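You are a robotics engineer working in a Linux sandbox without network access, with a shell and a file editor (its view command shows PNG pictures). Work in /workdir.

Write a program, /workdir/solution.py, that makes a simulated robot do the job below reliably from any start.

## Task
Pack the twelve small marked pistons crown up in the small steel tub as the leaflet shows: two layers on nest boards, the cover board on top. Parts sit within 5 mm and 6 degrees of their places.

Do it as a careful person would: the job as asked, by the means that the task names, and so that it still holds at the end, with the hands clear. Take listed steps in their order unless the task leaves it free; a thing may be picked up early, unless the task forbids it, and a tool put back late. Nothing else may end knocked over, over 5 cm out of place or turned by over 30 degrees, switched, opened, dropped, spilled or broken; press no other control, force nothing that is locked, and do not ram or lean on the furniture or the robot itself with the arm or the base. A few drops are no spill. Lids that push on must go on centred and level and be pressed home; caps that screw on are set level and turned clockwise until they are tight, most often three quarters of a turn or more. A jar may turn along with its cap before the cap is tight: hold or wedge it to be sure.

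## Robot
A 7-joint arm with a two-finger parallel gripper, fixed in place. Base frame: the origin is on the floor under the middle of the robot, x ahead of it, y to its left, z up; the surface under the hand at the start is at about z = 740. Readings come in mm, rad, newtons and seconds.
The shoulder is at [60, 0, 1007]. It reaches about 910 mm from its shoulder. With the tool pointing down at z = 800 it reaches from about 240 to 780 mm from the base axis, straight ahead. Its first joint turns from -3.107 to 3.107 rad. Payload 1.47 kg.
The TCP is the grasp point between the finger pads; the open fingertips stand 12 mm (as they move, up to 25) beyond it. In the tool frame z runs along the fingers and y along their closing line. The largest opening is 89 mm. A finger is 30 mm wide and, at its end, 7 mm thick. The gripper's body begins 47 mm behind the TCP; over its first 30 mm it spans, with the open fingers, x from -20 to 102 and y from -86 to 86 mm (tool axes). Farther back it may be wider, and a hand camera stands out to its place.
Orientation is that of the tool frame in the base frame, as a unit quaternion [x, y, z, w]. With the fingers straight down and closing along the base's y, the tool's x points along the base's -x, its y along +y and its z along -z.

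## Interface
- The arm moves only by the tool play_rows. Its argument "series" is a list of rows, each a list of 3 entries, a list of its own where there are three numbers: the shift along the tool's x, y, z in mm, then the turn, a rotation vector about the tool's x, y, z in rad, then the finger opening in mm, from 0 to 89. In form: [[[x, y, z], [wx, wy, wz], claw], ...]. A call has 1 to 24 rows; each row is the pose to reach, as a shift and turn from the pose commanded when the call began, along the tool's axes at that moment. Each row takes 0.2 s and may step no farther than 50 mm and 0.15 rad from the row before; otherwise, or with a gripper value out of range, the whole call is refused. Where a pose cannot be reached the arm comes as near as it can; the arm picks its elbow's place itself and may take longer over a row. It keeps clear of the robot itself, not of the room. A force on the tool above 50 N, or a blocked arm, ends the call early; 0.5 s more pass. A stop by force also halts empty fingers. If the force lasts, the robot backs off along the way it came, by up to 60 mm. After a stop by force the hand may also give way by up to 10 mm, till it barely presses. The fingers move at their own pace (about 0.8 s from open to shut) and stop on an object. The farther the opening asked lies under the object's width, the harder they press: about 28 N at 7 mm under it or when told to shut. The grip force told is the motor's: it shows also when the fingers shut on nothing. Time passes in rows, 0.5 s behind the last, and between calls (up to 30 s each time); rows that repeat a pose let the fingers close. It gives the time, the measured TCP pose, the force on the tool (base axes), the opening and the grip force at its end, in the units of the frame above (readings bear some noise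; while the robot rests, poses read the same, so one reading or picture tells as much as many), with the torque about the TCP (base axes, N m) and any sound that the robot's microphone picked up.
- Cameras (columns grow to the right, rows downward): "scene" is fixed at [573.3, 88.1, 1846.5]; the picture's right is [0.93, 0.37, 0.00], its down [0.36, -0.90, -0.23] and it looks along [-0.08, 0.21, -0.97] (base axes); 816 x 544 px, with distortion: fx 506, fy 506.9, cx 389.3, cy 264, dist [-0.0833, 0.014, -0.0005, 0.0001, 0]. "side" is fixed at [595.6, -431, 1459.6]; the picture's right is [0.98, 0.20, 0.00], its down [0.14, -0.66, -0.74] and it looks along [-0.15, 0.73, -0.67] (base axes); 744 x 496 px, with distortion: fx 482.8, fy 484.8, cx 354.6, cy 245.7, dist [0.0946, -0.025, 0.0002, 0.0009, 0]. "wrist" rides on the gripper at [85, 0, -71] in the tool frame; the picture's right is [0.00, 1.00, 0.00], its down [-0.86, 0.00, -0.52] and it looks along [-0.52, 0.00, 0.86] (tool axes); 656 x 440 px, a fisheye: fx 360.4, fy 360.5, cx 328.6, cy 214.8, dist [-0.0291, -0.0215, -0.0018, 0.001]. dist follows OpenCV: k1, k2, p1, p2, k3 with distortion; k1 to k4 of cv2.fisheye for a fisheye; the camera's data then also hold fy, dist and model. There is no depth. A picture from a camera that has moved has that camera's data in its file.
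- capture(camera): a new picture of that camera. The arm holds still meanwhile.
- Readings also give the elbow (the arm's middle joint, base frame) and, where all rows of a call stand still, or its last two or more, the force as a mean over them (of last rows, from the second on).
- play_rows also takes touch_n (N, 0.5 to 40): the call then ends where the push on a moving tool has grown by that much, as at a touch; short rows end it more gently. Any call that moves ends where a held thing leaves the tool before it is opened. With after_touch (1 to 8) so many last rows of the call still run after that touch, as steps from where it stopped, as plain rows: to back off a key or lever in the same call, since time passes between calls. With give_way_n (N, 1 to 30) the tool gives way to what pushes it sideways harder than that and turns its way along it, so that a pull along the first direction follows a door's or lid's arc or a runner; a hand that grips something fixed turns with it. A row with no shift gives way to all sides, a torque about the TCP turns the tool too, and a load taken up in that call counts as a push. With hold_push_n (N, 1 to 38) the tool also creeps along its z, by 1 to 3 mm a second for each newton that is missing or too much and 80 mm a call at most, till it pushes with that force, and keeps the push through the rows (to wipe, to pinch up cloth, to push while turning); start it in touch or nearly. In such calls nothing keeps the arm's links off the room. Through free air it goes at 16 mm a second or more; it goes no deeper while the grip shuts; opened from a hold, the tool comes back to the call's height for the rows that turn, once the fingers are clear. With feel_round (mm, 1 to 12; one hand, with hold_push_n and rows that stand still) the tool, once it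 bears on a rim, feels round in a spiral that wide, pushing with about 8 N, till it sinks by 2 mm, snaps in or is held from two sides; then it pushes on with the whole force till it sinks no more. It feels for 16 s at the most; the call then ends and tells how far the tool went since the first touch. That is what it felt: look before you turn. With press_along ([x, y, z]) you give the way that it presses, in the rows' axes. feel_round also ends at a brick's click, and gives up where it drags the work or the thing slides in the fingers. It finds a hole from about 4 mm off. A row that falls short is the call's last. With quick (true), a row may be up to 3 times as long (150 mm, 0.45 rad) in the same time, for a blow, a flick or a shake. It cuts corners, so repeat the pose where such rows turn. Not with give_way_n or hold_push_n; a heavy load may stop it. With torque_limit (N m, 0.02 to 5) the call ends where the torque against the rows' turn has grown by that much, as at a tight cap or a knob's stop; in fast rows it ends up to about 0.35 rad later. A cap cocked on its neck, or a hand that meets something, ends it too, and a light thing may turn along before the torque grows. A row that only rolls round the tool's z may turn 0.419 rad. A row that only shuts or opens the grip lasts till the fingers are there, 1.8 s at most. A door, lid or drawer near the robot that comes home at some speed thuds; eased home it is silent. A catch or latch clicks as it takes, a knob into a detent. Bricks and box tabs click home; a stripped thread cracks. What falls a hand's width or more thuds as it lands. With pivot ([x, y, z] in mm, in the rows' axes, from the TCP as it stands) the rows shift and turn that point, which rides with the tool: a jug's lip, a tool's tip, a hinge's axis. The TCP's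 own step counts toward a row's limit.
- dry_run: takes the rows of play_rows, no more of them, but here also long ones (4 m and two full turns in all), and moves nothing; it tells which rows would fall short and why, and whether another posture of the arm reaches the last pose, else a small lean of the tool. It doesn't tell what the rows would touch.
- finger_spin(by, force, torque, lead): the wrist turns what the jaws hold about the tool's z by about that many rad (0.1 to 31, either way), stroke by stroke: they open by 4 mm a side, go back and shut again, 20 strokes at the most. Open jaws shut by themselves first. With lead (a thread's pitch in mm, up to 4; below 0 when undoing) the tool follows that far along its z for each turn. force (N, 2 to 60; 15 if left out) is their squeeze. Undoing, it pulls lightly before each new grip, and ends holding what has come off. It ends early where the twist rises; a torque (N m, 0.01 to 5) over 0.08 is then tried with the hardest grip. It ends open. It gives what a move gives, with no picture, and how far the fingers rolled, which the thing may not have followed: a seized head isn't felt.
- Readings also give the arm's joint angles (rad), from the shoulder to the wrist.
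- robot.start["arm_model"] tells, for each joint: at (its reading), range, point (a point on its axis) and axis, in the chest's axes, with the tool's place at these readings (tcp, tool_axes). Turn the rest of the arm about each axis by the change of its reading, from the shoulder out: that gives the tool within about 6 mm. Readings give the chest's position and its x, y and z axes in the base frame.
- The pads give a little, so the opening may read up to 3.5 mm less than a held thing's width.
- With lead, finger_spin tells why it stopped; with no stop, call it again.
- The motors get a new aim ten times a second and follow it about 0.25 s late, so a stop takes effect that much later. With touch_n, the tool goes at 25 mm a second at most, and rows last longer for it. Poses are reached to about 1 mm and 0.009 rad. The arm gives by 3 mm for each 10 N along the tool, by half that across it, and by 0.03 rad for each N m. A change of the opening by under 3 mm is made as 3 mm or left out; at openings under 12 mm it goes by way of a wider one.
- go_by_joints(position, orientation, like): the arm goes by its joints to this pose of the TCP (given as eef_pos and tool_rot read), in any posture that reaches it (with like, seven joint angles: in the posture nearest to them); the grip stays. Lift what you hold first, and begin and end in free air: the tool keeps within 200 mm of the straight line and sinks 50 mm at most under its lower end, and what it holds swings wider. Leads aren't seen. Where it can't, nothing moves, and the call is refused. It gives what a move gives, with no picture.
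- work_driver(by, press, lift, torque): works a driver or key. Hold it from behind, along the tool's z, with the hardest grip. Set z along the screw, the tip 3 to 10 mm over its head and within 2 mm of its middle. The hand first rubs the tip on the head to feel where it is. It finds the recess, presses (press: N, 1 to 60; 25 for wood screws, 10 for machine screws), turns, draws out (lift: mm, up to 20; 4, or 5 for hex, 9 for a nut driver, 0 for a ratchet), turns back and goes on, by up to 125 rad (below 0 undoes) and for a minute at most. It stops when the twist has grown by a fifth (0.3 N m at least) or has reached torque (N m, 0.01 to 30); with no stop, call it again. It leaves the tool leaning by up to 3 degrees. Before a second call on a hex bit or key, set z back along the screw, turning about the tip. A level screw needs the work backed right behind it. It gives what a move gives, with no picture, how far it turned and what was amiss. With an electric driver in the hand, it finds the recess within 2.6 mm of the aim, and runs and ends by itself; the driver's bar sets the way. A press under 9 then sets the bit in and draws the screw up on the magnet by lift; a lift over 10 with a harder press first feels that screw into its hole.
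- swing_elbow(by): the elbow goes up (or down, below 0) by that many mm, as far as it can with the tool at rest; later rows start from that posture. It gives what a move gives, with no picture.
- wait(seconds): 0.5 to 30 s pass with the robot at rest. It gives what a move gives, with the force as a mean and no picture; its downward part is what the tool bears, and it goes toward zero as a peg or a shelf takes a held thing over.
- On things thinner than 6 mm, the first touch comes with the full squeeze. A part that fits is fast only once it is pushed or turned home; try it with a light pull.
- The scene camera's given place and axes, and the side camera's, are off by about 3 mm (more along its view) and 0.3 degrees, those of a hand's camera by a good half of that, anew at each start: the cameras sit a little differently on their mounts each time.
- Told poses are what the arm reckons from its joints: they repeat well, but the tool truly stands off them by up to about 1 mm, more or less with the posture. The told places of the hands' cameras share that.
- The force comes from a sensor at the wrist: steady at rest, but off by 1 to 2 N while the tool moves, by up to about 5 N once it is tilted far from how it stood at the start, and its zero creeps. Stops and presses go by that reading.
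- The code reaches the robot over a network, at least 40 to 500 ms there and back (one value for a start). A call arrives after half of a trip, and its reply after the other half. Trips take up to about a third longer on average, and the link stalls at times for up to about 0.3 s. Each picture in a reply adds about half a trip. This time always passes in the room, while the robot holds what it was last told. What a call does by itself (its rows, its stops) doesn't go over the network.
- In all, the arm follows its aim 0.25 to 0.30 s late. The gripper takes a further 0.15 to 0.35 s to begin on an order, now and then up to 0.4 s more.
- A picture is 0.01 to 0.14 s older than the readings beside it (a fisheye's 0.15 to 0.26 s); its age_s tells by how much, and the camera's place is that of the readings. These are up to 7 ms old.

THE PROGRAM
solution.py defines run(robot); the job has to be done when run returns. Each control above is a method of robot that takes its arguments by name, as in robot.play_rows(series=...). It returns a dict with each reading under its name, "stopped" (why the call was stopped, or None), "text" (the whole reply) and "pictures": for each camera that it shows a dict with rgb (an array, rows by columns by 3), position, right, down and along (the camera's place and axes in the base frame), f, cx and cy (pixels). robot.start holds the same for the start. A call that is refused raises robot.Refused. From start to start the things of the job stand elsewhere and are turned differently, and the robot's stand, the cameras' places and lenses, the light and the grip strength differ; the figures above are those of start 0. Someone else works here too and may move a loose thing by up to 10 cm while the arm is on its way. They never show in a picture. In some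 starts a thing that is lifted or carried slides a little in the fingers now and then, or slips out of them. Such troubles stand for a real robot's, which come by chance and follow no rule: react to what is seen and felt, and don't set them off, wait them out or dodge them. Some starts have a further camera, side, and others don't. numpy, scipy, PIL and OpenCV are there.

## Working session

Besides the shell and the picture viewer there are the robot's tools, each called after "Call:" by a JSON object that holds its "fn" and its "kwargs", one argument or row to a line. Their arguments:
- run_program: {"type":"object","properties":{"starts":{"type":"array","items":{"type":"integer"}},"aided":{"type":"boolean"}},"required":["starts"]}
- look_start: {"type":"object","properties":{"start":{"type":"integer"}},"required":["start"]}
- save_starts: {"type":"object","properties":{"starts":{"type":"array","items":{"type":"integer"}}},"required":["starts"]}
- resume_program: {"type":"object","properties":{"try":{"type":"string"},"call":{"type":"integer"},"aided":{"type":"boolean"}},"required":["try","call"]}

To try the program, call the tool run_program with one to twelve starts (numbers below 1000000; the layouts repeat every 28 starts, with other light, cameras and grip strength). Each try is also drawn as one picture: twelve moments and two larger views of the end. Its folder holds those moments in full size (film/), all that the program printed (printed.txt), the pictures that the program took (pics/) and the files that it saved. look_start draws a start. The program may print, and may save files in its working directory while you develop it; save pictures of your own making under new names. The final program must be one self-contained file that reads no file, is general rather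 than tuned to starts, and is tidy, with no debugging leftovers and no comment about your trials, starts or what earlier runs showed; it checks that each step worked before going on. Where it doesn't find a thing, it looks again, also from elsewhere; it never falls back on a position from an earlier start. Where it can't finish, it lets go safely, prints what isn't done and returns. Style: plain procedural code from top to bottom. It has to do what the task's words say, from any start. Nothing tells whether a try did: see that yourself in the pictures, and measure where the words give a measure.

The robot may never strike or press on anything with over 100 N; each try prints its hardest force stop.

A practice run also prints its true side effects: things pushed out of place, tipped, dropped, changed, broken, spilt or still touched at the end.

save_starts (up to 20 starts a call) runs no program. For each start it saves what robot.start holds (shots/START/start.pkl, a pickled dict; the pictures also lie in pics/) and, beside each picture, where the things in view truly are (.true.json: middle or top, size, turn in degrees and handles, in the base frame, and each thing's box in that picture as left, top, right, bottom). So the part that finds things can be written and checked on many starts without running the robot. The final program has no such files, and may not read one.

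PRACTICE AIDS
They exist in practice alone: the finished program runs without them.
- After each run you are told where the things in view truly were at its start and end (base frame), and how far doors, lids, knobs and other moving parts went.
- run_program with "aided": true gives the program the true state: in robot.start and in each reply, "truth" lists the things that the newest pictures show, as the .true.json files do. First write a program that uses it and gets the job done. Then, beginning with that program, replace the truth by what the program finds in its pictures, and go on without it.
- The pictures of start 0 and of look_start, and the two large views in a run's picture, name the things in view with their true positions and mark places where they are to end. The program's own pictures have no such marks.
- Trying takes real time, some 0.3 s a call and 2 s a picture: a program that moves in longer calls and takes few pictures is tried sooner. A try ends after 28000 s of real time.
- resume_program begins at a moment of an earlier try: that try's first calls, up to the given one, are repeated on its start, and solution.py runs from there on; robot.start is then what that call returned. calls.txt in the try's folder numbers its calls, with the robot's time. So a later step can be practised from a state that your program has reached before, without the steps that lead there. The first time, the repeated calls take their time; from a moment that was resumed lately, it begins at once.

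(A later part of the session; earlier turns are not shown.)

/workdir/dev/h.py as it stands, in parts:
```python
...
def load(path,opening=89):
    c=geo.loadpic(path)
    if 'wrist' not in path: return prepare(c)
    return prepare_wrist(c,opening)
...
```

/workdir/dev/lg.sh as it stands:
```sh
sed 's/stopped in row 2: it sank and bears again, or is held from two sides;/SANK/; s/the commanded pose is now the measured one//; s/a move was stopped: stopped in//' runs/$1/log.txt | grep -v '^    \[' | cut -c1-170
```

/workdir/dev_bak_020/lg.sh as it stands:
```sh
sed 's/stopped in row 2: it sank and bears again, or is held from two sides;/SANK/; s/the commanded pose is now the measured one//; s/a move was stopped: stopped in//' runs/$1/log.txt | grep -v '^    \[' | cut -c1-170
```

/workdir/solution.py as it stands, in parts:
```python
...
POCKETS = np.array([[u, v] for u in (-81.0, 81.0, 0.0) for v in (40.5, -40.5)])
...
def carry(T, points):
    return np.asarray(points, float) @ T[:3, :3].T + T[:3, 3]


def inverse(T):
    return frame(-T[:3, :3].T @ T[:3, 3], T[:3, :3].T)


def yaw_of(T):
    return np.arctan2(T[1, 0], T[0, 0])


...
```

```bash
cd /workdir; ls runs/021_start68 | grep -v state_; cat runs/021_start68/log.txt | tail -32 | cut -c1-220
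```

```text
calls.txt
film
film.png
log.txt
pics
printed.txt
solution.py
trace.txt
nest: share 0.97 miss 2.4 [ 1.2 -0.2  1.1]
    []
pocket 0 lean 0 tw -31  hand 0.87 [-0.3  0.   0.1] 0.6   hand 0.88 [-0.1  0.   0. ] 0.2 pocket 0.88 [0.4 1.2] 
    [(0, [-0.3, -0.9, 0.9])]
pocket 1 lean -10 tw -29  hand 0.79 [-0.8  1.   1.2] 1.2   hand 0.69 [ 0.1 -0.1 -0. ] -0.2 pocket 0.95 [-0.4  0.7] left [ 0.5 -0.7  7.1] FEEL [ 2.  -3.8  6.7] 
Trouble: 553.5 the piston did not go into its pocket
tub 0.74 0.99 1 loose boards and dddud in 5 views
    [(0, [0.2, -1.4, 1.5])]
pocket 1 lean -10 tw -14  hand 0.81 [-0.3  0.8  0.7] 1.0   hand 0.59 [ 0.4 -0.1  0.1] -0.4 pocket 0.97 [-0.1  0.9] left [ 0.3 -0.6  7.6] FEEL [3.3 7.8 0.5] 
    [(0, [-0.1, -1.2, 0.9]), (1, [-0.4, 2.3, 0.1])]
prepare down [368. -70.] [454. -70.] True 90
    [(0, [-0.3, -1.1, 1.3]), (1, [-0.6, 2.5, 0.1])]
pocket 2 lean 0 tw -19  hand 0.92 [0.1 0.7 0.2] 0.8   hand 0.89 [0.1 0.  0.2] 0.2 pocket 1.00 [ 0.1 -0.7] 
    [(0, [-0.2, -1.3, 1.6]), (1, [-0.5, 2.4, 0.4]), (2, [-0.8, -0.4, 3.4])]
prepare down [393. 113.] [456.  57.] True 65
    [(0, [-0.0, -1.0, 0.4]), (1, [-0.6, 2.5, -0.5]), (2, [-0.6, -0.6, 2.7])]
pocket 3 lean 0 tw -16  hand 0.82 [-0.5  0.5 -0.4] 0.9   hand 0.87 [0.2 0.  0.2] -0.2 pocket 0.95 [-0.5 -0.7] 
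    [(0, [-0.6, -1.7, 1.9]), (1, [-0.6, 2.3, -0.2]), (2, [-0.7, -0.7, 2.5]), (3, [-0.8, -0.9, 1.4])]
prepare down [ 365. -529.] [ 365. -493.] True -45
    [(0, [-0.2, -1.3, 1.1]), (1, [-0.5, 2.4, -0.3]), (2, [-0.9, -0.6, 2.8]), (3, [-0.8, -0.7, 1.5])]
pocket 4 lean 0 tw 20  hand 0.88 [-0.7  0.2  0.1] 0.6   hand 0.92 [-0.1  0.  -0. ] 0.1 pocket 1.00 [0.4 0.3] 
    [(0, [-0.3, -1.4, 1.3]), (1, [-0.6, 2.4, -0.4]), (2, [-0.6, -1.1, 1.8]), (3, [-0.8, -0.8, 1.6]), (4, [-0.2, -0.8, 1.4])]
prepare down [ 461. -524.] [ 451. -532.] True 90
    [(0, [-0.2, -1.2, 1.1]), (1, [-0.6, 2.6, -0.4]), (2, [-0.5, -1.0, 1.7]), (3, [-0.8, -0.8, 1.2]), (4, [-0.2, -0.7, 1.2])]
pocket 5 lean 0 tw 7  hand 0.87 [-0.9  0.9 -0.4] 0.6   hand 0.82 [-0.2  0.  -0.1] 0.2 pocket 1.00 [-1.  -0.1] left [ 0.5 -0.3  7.3] FEEL [-0.9  3.1 -1.6] 
    [(0, [-0.2, -1.0, 0.9]), (1, [-0.7, 2.6, -0.0]), (2, [-0.8, -0.8, 1.9]), (3, [-1.1, -0.5, 1.7]), (4, [0.0, -0.7, 0.3]), (5, [-1.5, 1.6, -1.8])]
cover: lean 0 width 6.0 share 1.00
  in hand 1.00 [-0.   0.3 -1.3] [0.2 0.  0.1]
  dip -0.020 -0.001 -0.2
  in hand 1.00 [-0.   0.1  0.3] [0.1 0.  0. ]
  left -0.5 miss 0.8
cover: share 1.00 miss 1.2 [-1.  -0.8  0.5]
```

```bash
cd /workdir && for s in 65 70 71 73 74 76; do echo "== $s"; sh dev/lg.sh 021_start$s | grep -B3 -A5 Trouble | grep -v '^--' | cut -c1-150; done | head -170
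```

```text
== 65
pocket 3 lean 32 tw 43  hand 0.84 [ 1.9 -0.1 -2.5] -0.2   hand 0.81 [-0.1  0.1 -0.1] 0.0 pocket 0.95 [-0.  -0.7] left [0.1 0.6 7.2] FEEL [-0.4  3.7  0
pocket 4 lean 0 tw 5  hand 0.89 [-0.   0.2  0.2] 0.7   hand 0.76 [0.1 0.  0.1] 0.0 pocket 1.00 [-0.1 -0.5] left [ 0.3 -0.1  7.5] FEEL [-4.3 -0.3 -1.3]
pocket 5 lean 5 tw 4
Trouble: 331.3 the fingers shut to 39.5 mm instead of 52.0 mm
tub 0.79 0.85 2 loose boards and dduduud in 5 views
pocket 5 lean 5 tw 4  hand 0.91 [0.4 0.7 0.3] 0.6   hand 0.83 [0.1 0.  0. ] -0.0 pocket 1.00 [-0.6  0.8] 
nest: lean 24 width 6.0 share 1.00
  in hand 0.81 [ 1.9  0.  -0.2] [-0.  -0.2 -0. ]
  dip 0.007 -0.021 -0.1
== 70
pull [-12.25222201  -8.65349962   0.        ]
nest: lean 32 width 6.0 share 1.00

Trouble: 83.9 the fingers shut to 0.0 mm instead of 6.0 mm
tub 0.81 0.84 3 loose boards and uduuuuuddduu in 5 views
nest: lean 16 width 30.0 share 0.98
  in hand 0.69 [ 0.3 -1.5  0.3] [-0.   0.2  0.1]
  dip 0.029 -0.042 0.0
  in hand 0.85 [ 0.   0.3 -0.6] [ 0.1 -0.  -0. ]
== 71
pocket 0 lean 24 tw 82  hand 0.84 [-0.1 -0.3 -1.2] 0.1   hand 0.78 [0.  0.1 0.1] -0.4 pocket 0.90 [-0.2  0.1] 
pocket 1 lean -16 tw -4  hand 0.71 [-2.9 -0.  -1.9] 1.1   hand 0.54 [0.1 0.  0. ] 0.1 pocket 1.00 [ 0.1 -0. ] left [0.4 0.  7.1] FEEL [-1.8  0.3 -2.8]
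pocket 2 lean 32 tw 1
Trouble: 225.8  row 3: the held thing left the tool; 
tub 0.92 0.91 2 loose boards and uuududduud in 5 views
pocket 2 lean 32 tw 1  hand 0.86 [ 0.4 -0.3 -1.4] -0.1   hand 0.77 [-0.2  0.  -4.3] -1.4 pocket 0.95 [ 0.2 -0.6] 
pocket 3 lean 24 tw -84
Trouble: 322.6 the fingers shut to 40.3 mm instead of 52.0 mm
tub 0.91 0.91 2 loose boards and udduduuud in 5 views
pocket 3 lean 24 tw -84  hand 0.82 [ 0.4 -0.4 -0.2] 0.5   hand 0.73 [-0.   0.1 -6. ] -0.2 pocket 0.97 [ 0.6 -0.8] 
pocket 4 lean 0 tw 42  hand 0.92 [-0.4 -0.8  0.3] 0.7   hand 0.93 [ 0.  0. -0.] -0.1 pocket 1.00 [0.6 0. ] 
pocket 5 lean 0 tw 32  hand 0.86 [ 0.  -0.6  0.6] 0.7   hand 0.69 [-0.   0.1 -0.1] -0.0 pocket 1.00 [-0.1 -0.4] left [0.2 0.7 7.3] FEEL [-1.5 -0.8 -2.
draw
  left 1.3 miss 2.5
nest: share 0.98 miss 1.3 [0.1 0.7 0.8]
pocket 0 lean 0 tw -9
Trouble: 580.4  row 5: the held thing left the tool; 
tub 0.89 0.94 1 loose boards and ddudud in 5 views
pocket 0 lean 0 tw -8  hand 0.93 [-1.6 -0.9 -0.3] 0.6   hand 0.92 [-0.1 -0.  -0.1] 0.2 pocket 0.93 [-0.3  0.7] 
pocket 1 lean -5 tw -4  hand 0.94 [-1.  -0.3  0.3] 0.8   hand 0.75 [-0.1  0.1 -0.2] -0.1 pocket 0.95 [-0.6 -0. ] 
prepare down [295. 223.] [347. 279.] True 90
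pocket 2 lean 16 tw 1  hand 0.80 [-0.4 -0.1 -0.6] -0.0   hand 0.79 [-0.  0.  0.] 0.3 pocket 0.72 [1.5 0.2] 
== 73
pocket 2 lean 0 tw -25  hand 0.90 [ 0.4 -1.4  0.3] 0.6   hand 0.88 [-0.  -0.1  0.1] 0.2 pocket 0.97 [ 0.9 -1.1] left [-0.1  0.5  8.3] FEEL [-0.1 -2.4 
prepare down [589. -74.] [560.   1.] True -45
pocket 3 lean 0 tw -23
Trouble: 863.1 the fingers met something on their way down
tub 0.87 0.97 1 loose boards and udu in 5 views
pocket 3 lean 0 tw -23  hand 0.90 [-0.6 -1.1 -0.2] 0.5   hand 0.89 [ 0.  -0.   0.2] 0.2 pocket 0.95 [ 0.1 -1.1] 
pocket 4 lean 0 tw 13  hand 0.90 [-0.2 -1.  -0.9] 0.6   hand 0.94 [-0.1 -0.  -0.1] 0.1 pocket 1.00 [ 0.7 -0.4] left [-0.1  0.5  8. ] FEEL [-1.2 -1.6 -
prepare down [661. -11.] [660. -22.] True 90
pocket 5 lean 0 tw 14  hand 0.90 [-0.5 -0.8  1. ] 0.6   hand 0.80 [-0.2  0.  -0.1] 0.2 pocket 1.00 [-0.1 -1. ] left [0.6 0.2 7.8] FEEL [ 1.2 -2.2 -1.4
== 74
tub 0.87 0.81 3 loose boards and uuudduduuuud in 5 views
nest: lean 8 width 6.0 share 0.98

Trouble: 65.6  row 7: the held thing left the tool; 
tub 0.89 0.96 3 loose boards and uuududduuudu in 5 views
nest: lean 8 width 6.0 share 0.99
  in hand 0.83 [ 1.   0.6 -0.4] [ 0.4 -0.1 -0.2]
  dip 0.007 0.008 0.1
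  in hand 0.86 [-0.1 -0.  -0.1] [ 0.3  0.1 -0. ]
pocket 2 lean 24 tw -45  hand 0.86 [ 1.2 -0.3 -1.2] -0.4   hand 0.74 [0.6 0.  1.1] 1.6 pocket 0.93 [ 1.8 -1.4] 
pocket 3 lean 24 tw -135  hand 0.67 [ 0.4 -0.7  0.6] 0.9   hand 0.84 [-0.9  0.1 -1.7] -1.6 pocket 1.00 [-1.8 -0.4] left [0.5 0.1 6.9] FEEL [ 2.3 -2.4 
pocket 4 lean 0 tw -7  hand 0.96 [-0.1 -0.6 -0.6] 0.7   hand 0.86 [0.2 0.  0.1] -0.2 pocket 1.00 [0.8 0.4] left [ 0.2 -0.3  4.4] FEEL [-2.6 -4.2  4.7]
Trouble: 350.0 the piston did not go into its pocket
tub 0.80 0.98 2 loose boards and udduduud in 5 views
pocket 4 lean 0 tw -7  hand 0.96 [ 0.7 -0.2 -0.8] 0.8   hand 0.86 [0.2 0.  0.1] -0.2 pocket 1.00 [0.7 0.5] 
pocket 5 lean 0 tw -8  hand 0.90 [1.1 0.3 0.1] 0.4   hand 0.76 [-0. -0.  0.] 0.1 pocket 1.00 [-1.6  0. ] 
nest: lean 24 width 6.0 share 1.00
  in hand 0.80 [-1.1 -0.1 -4.9] [-0.  -0.  -0.3]
pocket 2 lean 0 tw 45  hand 0.88 [-0.3  0.4  0.5] 0.6   hand 0.89 [-0.   0.  -0.1] -0.1 pocket 0.88 [ 0.9 -0.9] 
prepare down [531. 129.] [523. 128.] True -65
pocket 3 lean 0 tw 45
Trouble: 715.9 a piston is not where it was
tub 0.78 0.99 1 loose boards and dud in 5 views
pocket 3 lean 0 tw 44  hand 0.97 [ 0.5 -0.6  0.3] 0.4   hand 0.86 [-0.  0.  0.] 0.0 pocket 0.97 [ 0.4 -2. ] 
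prepare down [594. 185.] [586. 192.] True 65
pocket 4 lean 0 tw -7  hand 0.90 [0.2 0.  0.4] 0.4 
Trouble: 848.3  row 6: the held thing left the tool; 
tub 0.82 0.96 1 loose boards and ud in 5 views
pocket 4 lean 0 tw -7  hand 0.80 [ 0.2 -0.1 -0.7] 0.4   hand 0.86 [0.  0.1 0.1] 0.1 pocket 1.00 [-0.2 -0.1] 
prepare down [ 42. 572.] [ 94. 559.] True 90
pocket 5 lean 0 tw -8  hand 0.78 [  5.2  -0.2 -17.2] 0.9 
Trouble: 987.7 the piston has slid in the fingers
tub 0.79 0.99 1 loose boards and u in 5 views
pocket 5 lean 0 tw -8  hand 0.89 [ 0.9 -0.3  0.7] 0.6   hand 0.77 [-0.1  0.  -0. ] 0.1 pocket 1.00 [-0.3 -1.1] 
cover: lean 0 width 6.0 share 1.00
  in hand 1.00 [ 0.   0.4 -2.6] [0.3 0.1 0.1]
  dip 0.001 -0.014 -0.2
== 76
tub 0.93 0.93 3 loose boards and uududuuduuud in 5 views
nest: lean 0 width 6.0 share 1.00

Trouble: 73.2  row 5: the held thing left the tool; 
tub 0.88 0.93 3 loose boards and uuudduuuduud in 5 views
nest: lean 0 width 6.0 share 1.00
  in hand 0.83 [-0.7 -1.2 -1.5] [ 0.3  0.  -0.5]
  dip -0.000 0.014 -0.1
  in hand 0.83 [ 0.1  0.  -0.2] [ 0.3 -0.1  0. ]
nest: share 0.97 miss 1.5 [-0.7 -1.4  0.5]
pocket 0 lean 32 tw 43  hand 0.82 [ 1.1  1.  -3.1] 1.6   hand 0.80 [ 0.3 -0.1  0.3] -0.7 pocket 0.97 [-0.2  0.6] 
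pocket 1 lean 24 tw 133
Trouble: 212.7 the fingers shut to 40.2 mm instead of 52.0 mm
tub 0.84 0.76 2 loose boards and uududduuuud in 5 views
pocket 1 lean 32 tw 133  hand 0.75 [-0.1  1.2 -1.5] -0.0   hand 0.70 [-0.2 -0.1 -0.3] -0.3 pocket 0.95 [ 0.3 -0.1] 
pocket 2 lean 24 tw -32  hand 0.90 [ 0.2  0.8 -1. ] -0.2   hand 0.68 [0.7 0.  1. ] 1.6 pocket 0.88 [ 0.8 -0.2] left [ 0.3 -0.1  9.1] FEEL [ 1.5  1.2 -
pocket 3 lean 24 tw -120
Trouble: 354.9  row 8: the held thing left the tool; 
tub 0.82 0.78 fallen? [753. 474. 766.] [753. 481. 774.] [ 0.37 -0.75  0.55] 0.53
fallen? [277. 366. 766.] [272. 369. 767.] [0.05 1.   0.04] 0.9
2 loose boards and uududdudf in 5 views
pocket 3 lean 32 tw -120  hand 0.68 [ 0.3  1.4 -2.1] 2.6   hand 0.83 [-0.2  0.1 -4.3] 1.2 pocket 1.00 [0.4 0.4] left [-0.6 -0.5  7.3] FEEL [ 0.1 -0.6 
pocket 4 lean 0 tw 6  hand 0.78 [-0.3 -0.1 -0.5] 0.7   hand 0.86 [-0.   0.   0.2] 0.0 pocket 1.00 [-0.2  0.9] 
```

```bash
cd /workdir && ls runs/021_start68/film | head -30; cat runs/021_start68/printed.txt | head; ls runs/021_start68/pics | head -5; ls runs/021_start68/pics | wc -l; grep -n 'held thing' runs/021_start7[46]/trace.txt runs/021_start{66,69,71}/trace.txt | cut -c1-260
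```

```text
00_0s.png
01_43s.png
02_82s.png
03_123s.png
04_188s.png
05_278s.png
06_350s.png
07_487s.png
08_690s.png
09_856s.png
10_1001s.png
11_1128s.png
Looking again: the piston did not go into its pocket
All twelve pistons are packed and the cover board is on.
000_scene.json
000_scene.png
000_side.json
000_side.png
000_wrist.json
180
runs/021_start74/trace.txt:26:26 play pack_board>travel>glide t65.6 [273.3, 689.9, 949.4] h64 l10 w0.0 F[0.0, -1.0, 0.4] e[173.0, 243.0, 1136.0] n16 miss[-228.4, 190.2, 8.8] ['stopped in row 7: the held thing left the tool; the commanded pose is now the measur
runs/021_start74/trace.txt:397:397 play pack_piston>aim_at_pocket>travel>glide t848.3 [679.6, 349.8, 917.7] h1 l3 w39.9 F[1.0, -0.2, -0.5] e[305.0, 122.0, 1124.0] n13 miss[189.1, -143.6, -0.8] ['stopped in row 6: the held thing left the tool; the commanded pos
runs/021_start74/trace.txt:465:465 play let_go>put_back>travel>glide t989.5 [272.8, 445.0, 897.7] h-7 l0 w40.5 F[0.5, 0.4, 0.0] e[164.0, 59.0, 1280.0] n13 miss[180.6, -107.5, -37.9] ['stopped in row 4: the held thing left the tool; the commanded pose is now th
runs/021_start76/trace.txt:28:28 play pack_board>travel>glide t73.2 [733.5, 169.0, 903.4] h-61 l0 w0.0 F[-0.1, 0.0, -0.4] e[314.0, 92.0, 1132.0] n16 miss[228.1, -187.3, -35.1] ['stopped in row 5: the held thing left the tool; the commanded pose is now the meas
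runs/021_start76/trace.txt:149:148 play pack_piston>carry_low>glide t354.9 [321.0, 321.6, 844.9] h-117 l24 w40.2 F[0.7, -1.2, -0.5] e[113.0, 88.0, 1286.0] n11 miss[-98.3, 129.0, 0.7] ['stopped in row 8: the held thing left the tool; the commanded pose is now t
runs/021_start66/trace.txt:27:27 play pack_board>travel>glide t77.2 [364.3, 722.8, 913.6] h-31 l24 w0.0 F[0.1, 0.8, 0.0] e[159.0, 259.0, 1114.0] n20 miss[-168.8, 244.2, -28.7] ['stopped in row 6: the held thing left the tool; the commanded pose is now the meas
runs/021_start69/trace.txt:119:119 play let_go>put_back>travel>glide t288.2 [596.3, 160.2, 901.2] h-7 l5 w40.3 F[-0.4, 0.5, -0.2] e[184.0, 63.0, 1270.0] n10 miss[-14.0, 104.7, -33.4] ['stopped in row 4: the held thing left the tool; the commanded pose is now t
runs/021_start71/trace.txt:82:82 play pack_piston>carry_low>glide t225.8 [699.2, 51.4, 798.4] h24 l32 w40.3 F[0.2, 0.1, 0.5] e[265.0, 37.0, 1220.0] n3 miss[-0.2, 0.8, -0.0] ['stopped in row 3: the held thing left the tool; the commanded pose is now the measure
runs/021_start71/trace.txt:227:227 play pack_piston>carry_low>glide t580.4 [437.0, 384.0, 795.6] h-12 l-0 w39.7 F[0.9, 0.4, 0.4] e[160.0, 150.0, 1244.0] n6 miss[-76.3, -22.4, -0.3] ['stopped in row 5: the held thing left the tool; the commanded pose is now the
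```

View /workdir/runs/021_start68/film.png

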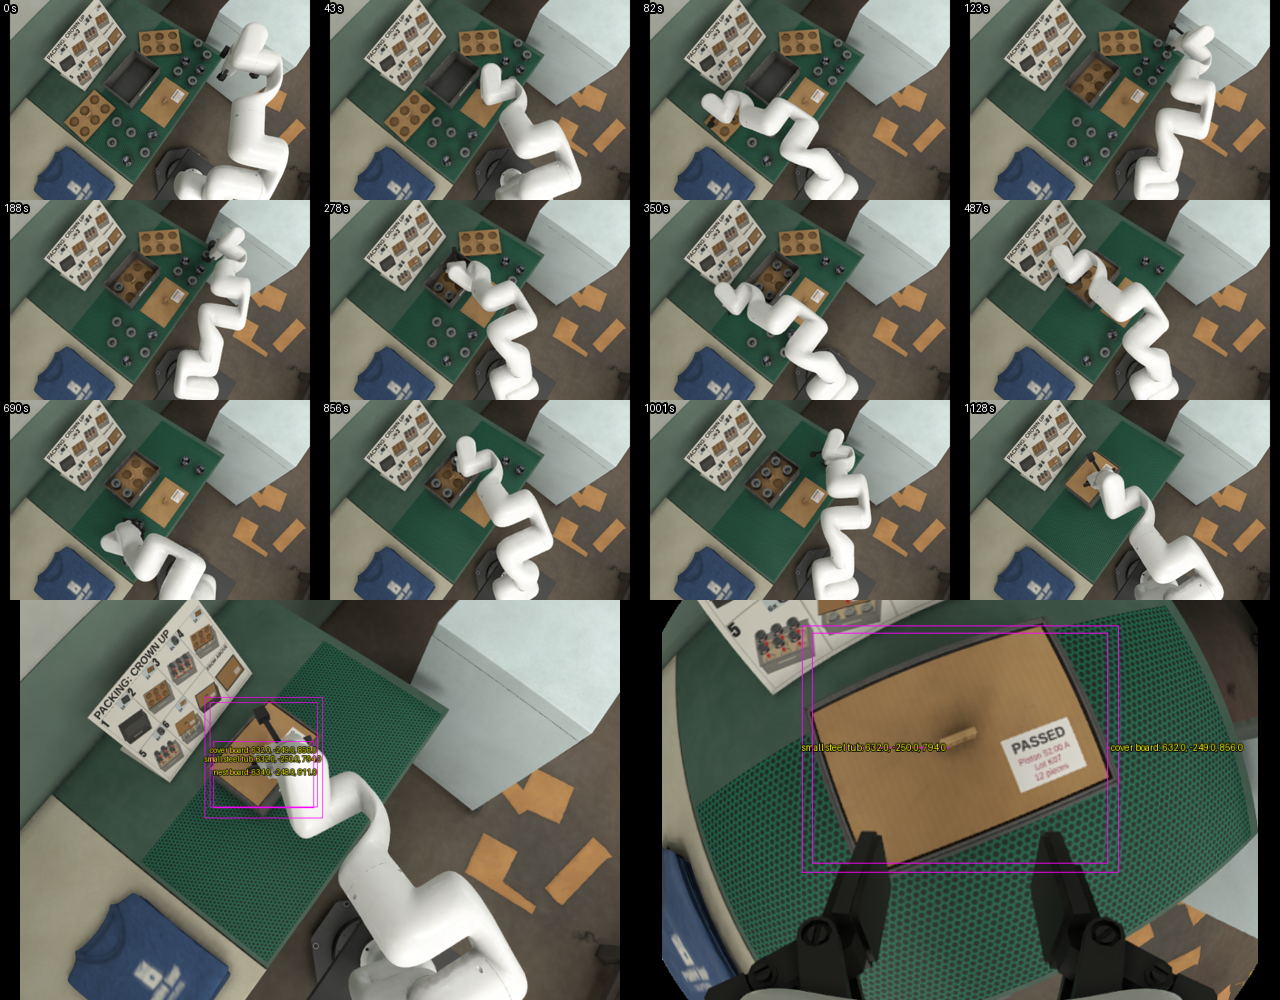

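```bash
cd /workdir && cat > dev/off.py <<'EOF'
import sys,glob,pickle,numpy as np
sys.path.insert(0,'.')
from solution import *
for run in sys.argv[1:]:
    fs=sorted(glob.glob(f'{run}/state_*.pkl'),key=lambda f:int(f.split('_')[-1][:-4]))
    last={}
    for f in fs:
        w,a=pickle.load(open(f,'rb'))
        if len(w['packed'])==6: last[len(w['stack'])]=w
    out=run[-11:]
    for k,w in sorted(last.items()):
        n=inverse(w['tub'])@w['stack'][-1]['pose']
        P=np.array([carry(inverse(w['tub']),p['pose'][:3,3])[:2]-POCKETS[j] for j,p in w['packed'].items()])
        Q=np.array([carry(inverse(w['stack'][-1]['pose']),p['pose'][:3,3])[:2]-POCKETS[j] for j,p in w['packed'].items()])
        out+=f' | nest {n[0,3]:4.1f} {n[1,3]:4.1f} {np.degrees(yaw_of(n)):4.1f} tub-rel {np.hypot(*P.T).max():.1f} spread {np.hypot(*(Q-np.median(Q,0)).T).max():.1f}'
    print(out)
EOF
python3 dev/off.py runs/021_* runs/019_*; cat runs/021*/log.txt | grep -c 'FEEL'; cat runs/021*/log.txt | grep -c '^pocket'; cat runs/021*/log.txt | grep -o 'left \[[^]]*\] FEEL \[[^]]*\]' | tr -s ' ' | paste - - - | cut -c1-200
```

```text
021_start65 | nest -0.9  1.6 -0.4 tub-rel 4.5 spread 2.2 | nest -2.1  0.2 -0.3 tub-rel 3.5 spread 1.3
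021_start66 | nest -0.2 -0.4 -0.2 tub-rel 1.8 spread 1.0 | nest -0.7 -0.8 -0.1 tub-rel 2.9 spread 0.9
021_start67 | nest -1.4 -1.0  0.9 tub-rel 3.8 spread 1.7 | nest -2.1  0.8 -0.2 tub-rel 3.9 spread 1.5
021_start68 | nest  1.7 -0.6  0.4 tub-rel 4.1 spread 1.9 | nest -1.7  1.2 -0.5 tub-rel 4.7 spread 3.2
021_start69 | nest -1.3 -1.2 -0.2 tub-rel 3.4 spread 1.6 | nest -2.0  0.2 -0.4 tub-rel 3.5 spread 1.8
021_start70 | nest -0.4  0.4 -0.2 tub-rel 1.8 spread 2.3 | nest -0.5 -0.9 -0.5 tub-rel 2.8 spread 1.0
021_start71 | nest  0.4  2.0 -0.0 tub-rel 3.6 spread 1.9 | nest  0.4  1.0 -0.3 tub-rel 2.1 spread 1.2
021_start72 | nest  0.4 -1.8  0.2 tub-rel 2.4 spread 1.9 | nest  0.3 -0.9  0.0 tub-rel 1.9 spread 1.2
021_start73 | nest -1.8 -1.2 -0.2 tub-rel 3.8 spread 1.1 | nest -1.4 -0.0 -0.3 tub-rel 2.7 spread 2.0
021_start74 | nest  0.7 -2.4 -0.1 tub-rel 4.6 spread 2.4 | nest -0.6 -0.3 -0.0 tub-rel 2.9 spread 1.5
021_start75 | nest  2.0  2.7 -0.0 tub-rel 4.3 spread 1.1 | nest  1.2  1.8 -0.0 tub-rel 3.5 spread 2.3
021_start76 | nest -0.8 -1.7 -0.2 tub-rel 3.6 spread 1.3 | nest  0.6 -1.6  0.4 tub-rel 3.0 spread 1.5
019_start46 | nest -0.9  0.5  0.0 tub-rel 1.6 spread 1.3 | nest -2.9 -2.6 -0.1 tub-rel 4.7 spread 1.0
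019_start48 | nest -0.6  2.3 -0.1 tub-rel 3.3 spread 2.0 | nest  1.5  2.0  0.1 tub-rel 3.4 spread 2.2
019_start52 | nest -0.4 -0.1 -0.2 tub-rel 1.4 spread 0.8 | nest -0.1 -0.8 -0.3 tub-rel 2.4 spread 1.0
019_start56 | nest -0.5 -0.4  0.1 tub-rel 2.0 spread 1.3 | nest  0.9 -1.1  0.0 tub-rel 2.4 spread 1.7
019_start57 | nest -0.2 -0.8  0.2 tub-rel 2.7 spread 1.1 | nest -0.3  0.3 -0.1 tub-rel 1.8 spread 1.9
019_start58 | nest -0.2  0.3  1.2 tub-rel 3.7 spread 1.8 | nest -0.7 -0.0  0.1 tub-rel 2.0 spread 0.9
019_start59 | nest  1.3 -0.3  0.0 tub-rel 2.9 spread 1.4 | nest  0.6 -0.3 -0.1 tub-rel 2.0 spread 1.6
019_start60
019_start61 | nest -0.0  0.1  0.2 tub-rel 2.4 spread 2.3 | nest -0.8  0.2 -0.4 tub-rel 2.0 spread 1.4
019_start62 | nest -0.2  1.2  0.1 tub-rel 2.5 spread 1.6 | nest -0.5  0.8  0.1 tub-rel 2.5 spread 1.6
019_start63 | nest  1.1  2.0 -0.0 tub-rel 2.9 spread 1.8 | nest -1.3  0.1 -0.7 tub-rel 2.9 spread 1.4
019_start64 | nest -1.6  0.0 -0.3 tub-rel 3.1 spread 1.1 | nest  0.6  0.5  0.5 tub-rel 2.7 spread 1.5
34
158
left [0.4 0.1 7.5] FEEL [-2.7 0.3 -0.3]	left [0.2 0.2 6.8] FEEL [-5.6 -1.5 2.5]	left [0.1 0.6 7.2] FEEL [-0.4 3.7 0.3]
left [ 0.3 -0.1 7.5] FEEL [-4.3 -0.3 -1.3]	left [-0. -0.5 6.3] FEEL [-1.3 3.2 0.5]	left [-0.3 0.3 6.6] FEEL [ 0.7 -1.9 -2.1]
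left [-0.1 0.1 6.5] FEEL [-2.3 1.3 -2.5]	left [ 0.1 -0.1 7.6] FEEL [ 1.2 2.8 -1.4]	left [ 0.9 -0.2 7.4] FEEL [-1.1 -0.5 -1.6]
left [ 0.5 -0.7 7.1] FEEL [ 2. -3.8 6.7]	left [ 0.3 -0.6 7.6] FEEL [3.3 7.8 0.5]	left [ 0.5 -0.3 7.3] FEEL [-0.9 3.1 -1.6]
left [-0. 0. 7.3] FEEL [-0.2 0.3 -0.6]	left [0.4 0. 7.1] FEEL [-1.8 0.3 -2.8]	left [0.2 0.7 7.3] FEEL [-1.5 -0.8 -2.1]
left [-0.2 -0.1 8.3] FEEL [ 0.7 -1.8 -1.1]	left [0.4 0.3 7.7] FEEL [-0.7 -3.4 -1.2]	left [0.3 0.1 7.7] FEEL [-2.6 -1.2 1.4]
left [-0.3 0.8 7.3] FEEL [-1.1 -2.9 3.6]	left [0.4 0.3 8. ] FEEL [-2.8 -1.5 1.1]	left [-0.1 0. 7.8] FEEL [ 1. -2.1 -1.4]
left [-0.1 -0.3 8.1] FEEL [-1.5 -2.5 -0.6]	left [-0.1 0.5 8.3] FEEL [-0.1 -2.4 -1. ]	left [-0.1 0.5 8. ] FEEL [-1.2 -1.6 -1.1]
left [0.6 0.2 7.8] FEEL [ 1.2 -2.2 -1.4]	left [0.5 0.1 6.9] FEEL [ 2.3 -2.4 -1.9]	left [ 0.2 -0.3 4.4] FEEL [-2.6 -4.2 4.7]
left [0. 0.6 7.8] FEEL [ 1.2 -1.8 3.5]	left [0.7 0.6 6.2] FEEL [ 0.9 -3.2 -3.2]	left [-0. 0.4 6. ] FEEL [-3.4 0.9 -3.3]
left [0.8 0.2 6.3] FEEL [-1.9 -0.7 -0.3]	left [0.3 0.2 6.3] FEEL [-0.4 -3.1 -3.1]	left [ 0.3 -0.1 9.1] FEEL [ 1.5 1.2 -0.3]
left [-0.6 -0.5 7.3] FEEL [ 0.1 -0.6 -2. ]		
```

```bash
cd /workdir && cat > dev/tr.py <<'EOF'
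import numpy as np,sys
P=np.array([[u,v] for u in(-81,81,0) for v in(40.5,-40.5)])
def ev(name,s):
    a=np.array(s.replace(',',' ').split(),float); t,yaw=a[:2],np.radians(a[2]); q=a[3:].reshape(-1,2)-t
    c,s_=np.cos(yaw),np.sin(yaw); uv=q@np.array([[c,-s_],[s_,c]])
    d=np.linalg.norm(uv[:,None]-P[None],axis=2).min(1)
    print(name,np.round(np.sort(d)[::-1][:5],1))
for l in sys.stdin:
    if l.strip(): ev(*l.split(':'))
EOF
python3 dev/tr.py <<'EOF'
65:588 453 135 558 539 617 480 618 363 561 539 677 422 503 480 500 480 620 479 616 363 557 422 561 423 674 420
67:596 439 -46 509 470 622 469 564 412 622 354 508 473 682 409 622 352 564 413 566 527 568 528 624 470 680 410
68:632 -250 -92 673 -254 590 -251 678 -169 589 -329 596 -163 671 -333 669 -335 592 -245 675 -169 588 -331 675 -251 594 -167
69:646 357 -45 673 271 614 329 617 446 673 270 558 389 730 329 730 328 616 330 616 444 673 386 674 387 559 387
73:601 286 -48 685 255 570 261 630 316 687 254 578 377 516 323 624 200 570 259 576 377 624 200 630 313 516 322
74:500 501 -49 474 587 583 464 476 589 469 474 414 536 584 467 414 532 530 529 523 409 467 472 523 413 531 527
75:510 392 -49 429 428 536 302 545 418 544 420 490 482 596 358 482 365 482 364 493 480 429 427 534 304 597 357
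76:506 357 -45 419 386 592 326 532 269 534 268 475 327 418 383 534 384 477 326 476 444 475 443 535 384 591 327
EOF
cat > dev/off2.py <<'EOF'
import sys,glob,pickle,numpy as np
sys.path.insert(0,'.')
from solution import *
for run in sys.argv[1:]:
    fs=sorted(glob.glob(f'{run}/state_*.pkl'),key=lambda f:int(f.split('_')[-1][:-4]))
    prev=None;out=run[-7:]
    for f in fs:
        w,a=pickle.load(open(f,'rb'))
        key=(len(w['stack']),len(w['packed']))
        if key!=prev and key[0] in(1,2):
            pass
        if key!=prev and key[0] in (1,2):
            n=inverse(w['tub'])@w['stack'][-1]['pose']
            out+=(' \n      L' if key[0]!=(prev or (0,))[0] else ' ')+f'{key[1]}({n[0,3]:.1f} {n[1,3]:.1f} {np.degrees(yaw_of(n)):.1f})'
        prev=key
    print(out)
EOF
python3 dev/off2.py runs/021_start{65,67,68,69,73,74,75,76}; grep -h '^nest: share' runs/021_start{65,67,68,69,73,74,75,76}/log.txt | paste - -
```

```text
65 [4.4 4.3 4.3 4.1 3.9]
67 [4.7 3.6 3.6 3.3 3.1]
68 [4.9 3.6 3.1 2.9 2.7]
69 [4.  3.4 3.1 2.1 2. ]
73 [4.  3.9 3.8 3.1 3. ]
74 [4.3 4.2 3.8 3.4 2.5]
75 [5.6 4.5 4.1 3.7 3.5]
76 [3.4 3.4 3.2 2.7 2.4]
start65 
      L0(-0.1 0.3 -0.4) 1(0.2 -0.5 -0.5) 2(2.6 -0.2 -0.4) 3(0.9 -0.6 -0.5) 4(-1.7 0.2 -0.6) 5(-0.8 1.7 -0.4) 6(-0.9 1.6 -0.4) 
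      L0(-2.8 1.1 -0.5) 1(-1.3 0.1 -0.4) 2(-1.6 0.5 -0.3) 3(-1.9 0.6 -0.2) 4(-1.9 0.4 -0.3) 5(-1.9 0.2 -0.3) 6(-2.1 0.2 -0.3)
start67 
      L0(-2.6 -0.4 0.1) 1(-1.1 -1.2 0.7) 2(0.1 -0.9 1.0) 3(-0.7 -0.9 0.8) 4(-1.5 -0.7 0.7) 5(0.0 -2.1 0.9) 6(-1.4 -1.0 0.9) 
      L0(-2.8 1.3 -0.2) 1(-2.9 -0.5 -0.2) 2(-1.9 0.4 -0.2) 3(-1.9 0.5 -0.3) 4(-1.9 0.4 -0.2) 5(-2.2 0.5 -0.1) 6(-2.1 0.8 -0.2)
start68 
      L0(0.5 -0.9 0.2) 1(1.5 -2.8 -0.1) 2(2.0 -1.0 0.5) 3(2.0 -1.4 0.5) 4(1.8 -1.4 0.4) 5(1.8 -2.2 0.4) 6(1.7 -0.6 0.4) 
      L0(0.0 0.1 0.1) 1(0.7 -0.7 0.1) 2(-1.6 1.1 -0.4) 3(-1.6 1.1 -0.4) 4(-1.7 1.1 -0.4) 5(-1.7 1.2 -0.4) 6(-1.7 1.2 -0.5)
start69 
      L0(-2.0 -0.4 0.0) 1(-1.1 -1.3 -0.3) 2(0.0 -0.5 -0.0) 3(0.4 -1.0 0.0) 4(-1.3 -1.3 -0.1) 5(-1.4 -1.3 -0.2) 6(-1.2 -1.2 -0.2) 
      L0(-3.1 0.9 -0.5) 1(-2.2 -0.7 -0.5) 2(-1.6 -0.1 -0.5) 3(-1.9 -0.1 -0.4) 4(-2.0 -0.1 -0.4) 5(-2.0 -0.1 -0.3) 6(-2.0 0.2 -0.4)
start73 
      L0(-1.6 1.6 -0.3) 1(-1.2 0.9 -0.4) 2(-1.1 0.7 -0.4) 3(-1.5 -2.7 -0.1) 4(-1.8 -1.7 -0.4) 5(-2.6 -1.9 -0.2) 6(-1.8 -1.2 -0.2) 
      L0(-2.2 1.0 -0.2) 1(-1.7 0.4 -0.3) 2(-1.5 -0.5 0.4) 3(-1.2 -1.7 -0.3) 4(-0.5 -1.1 -0.4) 5(-1.3 -1.0 -0.3) 6(-1.4 -0.0 -0.3)
start74 
      L0(-1.6 -0.1 0.4) 1(-0.3 -1.1 0.2) 2(1.6 0.4 -0.1) 3(-1.6 -1.6 0.6) 4(-0.0 0.4 0.4) 5(-0.2 -3.9 -0.1) 6(0.7 -2.4 -0.1) 
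      L0(-0.5 -0.5 -0.2) 1(-2.2 -1.1 -0.0) 2(-0.5 -0.7 -0.1) 3(-0.6 -0.6 0.1) 4(-0.7 -0.7 -0.1) 5(-0.6 -0.6 -0.0) 6(-0.6 -0.3 -0.0)
start75 
      L0(0.7 0.5 0.1) 1(-0.2 0.5 0.1) 2(0.3 0.1 0.1) 3(0.8 -0.1 0.4) 4(1.1 1.0 0.1) 5(-0.5 0.5 0.1) 6(2.0 2.7 -0.0) 
      L0(-1.0 1.3 0.1) 1(-2.0 0.9 0.2) 2(-0.6 1.3 0.2) 3(-1.0 1.1 0.3) 4(0.7 1.9 0.0) 5(0.7 2.0 -0.1) 6(1.2 1.8 -0.0)
start76 
      L0(-1.3 -1.1 0.0) 1(-0.5 -1.4 -0.0) 2(0.2 -1.0 0.1) 3(-0.8 -1.5 -0.1) 4(-1.5 -1.5 -0.1) 5(-0.5 -1.8 -0.3) 6(-0.8 -1.7 -0.2) 
      L0(-2.3 -1.6 0.2) 1(0.3 -2.6 0.2) 2(0.4 -2.5 0.2) 3(0.5 -2.6 0.2) 4(0.2 -2.4 0.3) 5(0.2 -2.5 0.4) 6(0.6 -1.6 0.4)
nest: share 0.98 miss 2.5 [-1.5  0.2  1. ]	nest: share 0.97 miss 2.6 [-1.8  0.4  0.8]
nest: share 0.96 miss 2.2 [-2.6 -0.3  1.2]	nest: share 0.98 miss 2.2 [-2.1  0.3  1. ]
nest: share 0.99 miss 1.6 [ 1.1 -0.5  1. ]	nest: share 0.97 miss 2.4 [ 1.2 -0.2  1.1]
nest: share 0.96 miss 1.8 [-1.3 -1.1  0.7]	nest: share 0.94 miss 2.6 [-2.  -0.1  0. ]
nest: share 0.99 miss 2.9 [-1.5  1.1  0.9]	nest: share 0.96 miss 2.0 [-1.5  0.3  0.6]
nest: share 0.96 miss 2.4 [-0.9  0.1  1.2]	nest: share 0.93 miss 1.4 [-0.7 -0.8  0.7]
nest: share 0.95 miss 1.2 [0.5 0.6 0.2]	nest: share 0.94 miss 2.0 [-1.   1.2  1.6]
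nest: share 0.97 miss 1.5 [-0.7 -1.4  0.5]	nest: share 0.95 miss 2.4 [ 0.3 -2.4  1.4]
```

```bash
cd /workdir && ls dev; cat dev/h.py | head -40; cat dev/show.py | head -30; grep -l STATE dev/* 2>/dev/null; cat runs/0{17,18,19,21}*/trace.txt | grep 'held thing left' | awk '{print $3}' | sort | uniq -c;  cat runs/0{17,18,19,21}*/trace.txt | grep 'held thing left' | grep -o 'row [0-9]*' | sort | uniq -c
```

```text
base.py
cl.py
elb.py
geo.py
h.py
lg.sh
lint.py
m1.py
m2.py
m3.py
off.py
off2.py
p0.py
p1.py
p2.py
p3.py
p4.py
p5.py
p6.py
p7.py
pl.py
reg.py
show.py
sv.py
t1.py
t10.py
t11.py
t12.py
t2.py
t3.py
t4.py
t5.py
t6.py
t7.py
t8.py
t9.py
tr.py
worlds.pkl
x1.py
import sys,glob,json,pickle,os,time
sys.path.insert(0,'/workdir/dev')
src=''.join(open(f).read()+'\n\n' for f in sorted(glob.glob('/workdir/dev/p[1-6].py')))
exec(compile(src,'sol','exec'))
import geo
dbg=print
save=geo.save
arm['mount']=np.eye(4)
CAMAX=Rotation.from_matrix(np.column_stack([[0,1,0],[-0.857,0,-0.515],[-0.515,0,0.857]])).as_matrix()
def load(path,opening=89):
    c=geo.loadpic(path)
    if 'wrist' not in path: return prepare(c)
    return prepare_wrist(c,opening)
arm['camera']=frame(CAMERA,CAMAX)
def gam(im,g=.6): return (255*(np.clip(im,0,255)/255.)**g).astype(np.uint8)
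def orth(v,T,half,step,key='rgb'): return sample(v[key],project(v,grid(T,half,step)))[::-1]
def wr(run): return sorted(glob.glob(f'/workdir/runs/{run}/pics/*wrist.png'))
S9=(1,2,4,7,8,10,12,14,15,18,26,27)
def tile(ims,n):
    h=max(i.shape[0] for i in ims); w=max(i.shape[1] for i in ims)
    ims=[np.pad(i if i.ndim==3 else np.dstack([i]*3),((0,h-i.shape[0]),(0,w-i.shape[1]),(0,0))) for i in ims]
    while len(ims)%n: ims.append(np.zeros_like(ims[0]))
    return np.vstack([np.hstack(ims[i:i+n]) for i in range(0,len(ims),n)]).astype(np.uint8)
def draw(v,T,outl,span=2,k=2,o=None,g=.6):
    if o is None: o=cv2.resize(gam(v['rgb'],g),None,fx=k,fy=k,interpolation=cv2.INTER_CUBIC)
    e=gather(v,T,outl,span); m=misfit(v,T,e)
    for line,kind in outl(v,T):
        for q in project(v,carry(T,line[:,:3])): cv2.circle(o,tuple(((q+.5)*k).astype(int)),1,(0,0,255),-1)
    for q,x in zip(e[1],m): cv2.circle(o,tuple(((q+.5)*k).astype(int)),1,(0,255,0) if abs(x)<1 else (255,0,0),-1)
    return o
def ps(T): return f"({T[0,3]:.1f},{T[1,3]:.1f},{T[2,3]:.1f} yaw {np.degrees(yaw_of(T)):.1f} tilt {np.degrees(np.arccos(min(1,abs(T[2,2])))):.1f})"
import sys
exec(open('dev/h.py').read())
def pics(run):
    ts=[float(l.split()[1]) for l in open(f'runs/{run}/calls.txt') if 'capture' in l]
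    fs=sorted(wr(run),key=lambda f:int(os.path.basename(f).split('_')[0]))[1:]
    return ts,fs
def pic(run,t,k=0):
    ts,fs=pics(run); i=max([j for j in range(len(ts)) if ts[j]<=t],default=0)+k
    return fs[i],ts[i]
if __name__=='__main__':
    ims=[]
    args=sys.argv[1:]
    n=2
    if args[0].startswith('-'): n=int(args[0][1:]); args=args[1:]
    for a in args:
        run,t,ks=a.split(':')
        for k in ks.split(','):
            f,tt=pic(run,float(t),int(k))
            im=gam(geo.loadpic(f)['rgb'],.7).copy()
            cv2.putText(im,run[4:]+f' {tt:.0f}s '+os.path.basename(f)[:3],(5,15),0,.55,(255,255,0),2)
            ims.append(im)
    o=tile(ims,n)
    if o.shape[1]>1400: o=cv2.resize(o,None,fx=1400/o.shape[1],fy=1400/o.shape[1],interpolation=cv2.INTER_AREA)
    save('v/a.png',o)
dev/p7.py
      1 let_go>come_down>glide
      2 let_go>put_back>travel>glide
      8 pack_board>travel>glide
      2 pack_piston>aim_at_pocket>travel>glide
      8 pack_piston>carry_low>glide
      1 prepare_piston>carry_low>glide
      1 prepare_piston>come_down>glide
      2 row 2
      2 row 3
      3 row 4
      5 row 5
      5 row 6
      4 row 7
      1 row 8
      1 row 9
```

```bash
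cd /workdir && grep 'held thing left' runs/0*/trace.txt | grep pack_board | sed "s/\['stopped in//; s/: the held.*//; s/e\[[^]]*\]//" | cut -c1-200
```

```text
runs/018_start54/trace.txt:33 play pack_board>travel>glide t119.2 [484.5, 534.7, 920.1] h79 l-0 w0.0 F[-0.1, 0.3, -0.1]  n24 miss[-126.2, 138.1, 0.7]  row 7
runs/018_start54/trace.txt:58 play pack_board>travel>glide t180.8 [492.9, 546.7, 917.3] h79 l0 w0.0 F[-0.2, 0.0, -0.2]  n24 miss[-125.4, 152.3, -1.2]  row 6
runs/019_start46/trace.txt:180 play pack_board>travel>glide t452.6 [708.3, 327.1, 927.1] h-63 l33 w0.0 F[-2.1, -0.8, -1.4]  n24 miss[134.2, -110.3, 3.7] ['heard: thud', 'stopped in row 9
runs/019_start48/trace.txt:28 play pack_board>travel>glide t81.7 [722.5, 181.6, 919.0] h-62 l-0 w0.0 F[0.0, -0.1, 0.0]  n15 miss[216.1, -177.0, -0.1] ['heard: thud', 'stopped in row 7
runs/019_start58/trace.txt:147 play pack_board>travel>glide t358.9 [759.6, 145.6, 917.2] h39 l8 w0.0 F[-0.1, -0.2, -0.9]  n14 miss[163.1, -186.0, -3.1]  row 6
runs/021_start66/trace.txt:27 play pack_board>travel>glide t77.2 [364.3, 722.8, 913.6] h-31 l24 w0.0 F[0.1, 0.8, 0.0]  n20 miss[-168.8, 244.2, -28.7]  row 6
runs/021_start74/trace.txt:26 play pack_board>travel>glide t65.6 [273.3, 689.9, 949.4] h64 l10 w0.0 F[0.0, -1.0, 0.4]  n16 miss[-228.4, 190.2, 8.8]  row 7
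runs/021_start76/trace.txt:28 play pack_board>travel>glide t73.2 [733.5, 169.0, 903.4] h-61 l0 w0.0 F[-0.1, 0.0, -0.4]  n16 miss[228.1, -187.3, -35.1]  row 5
```

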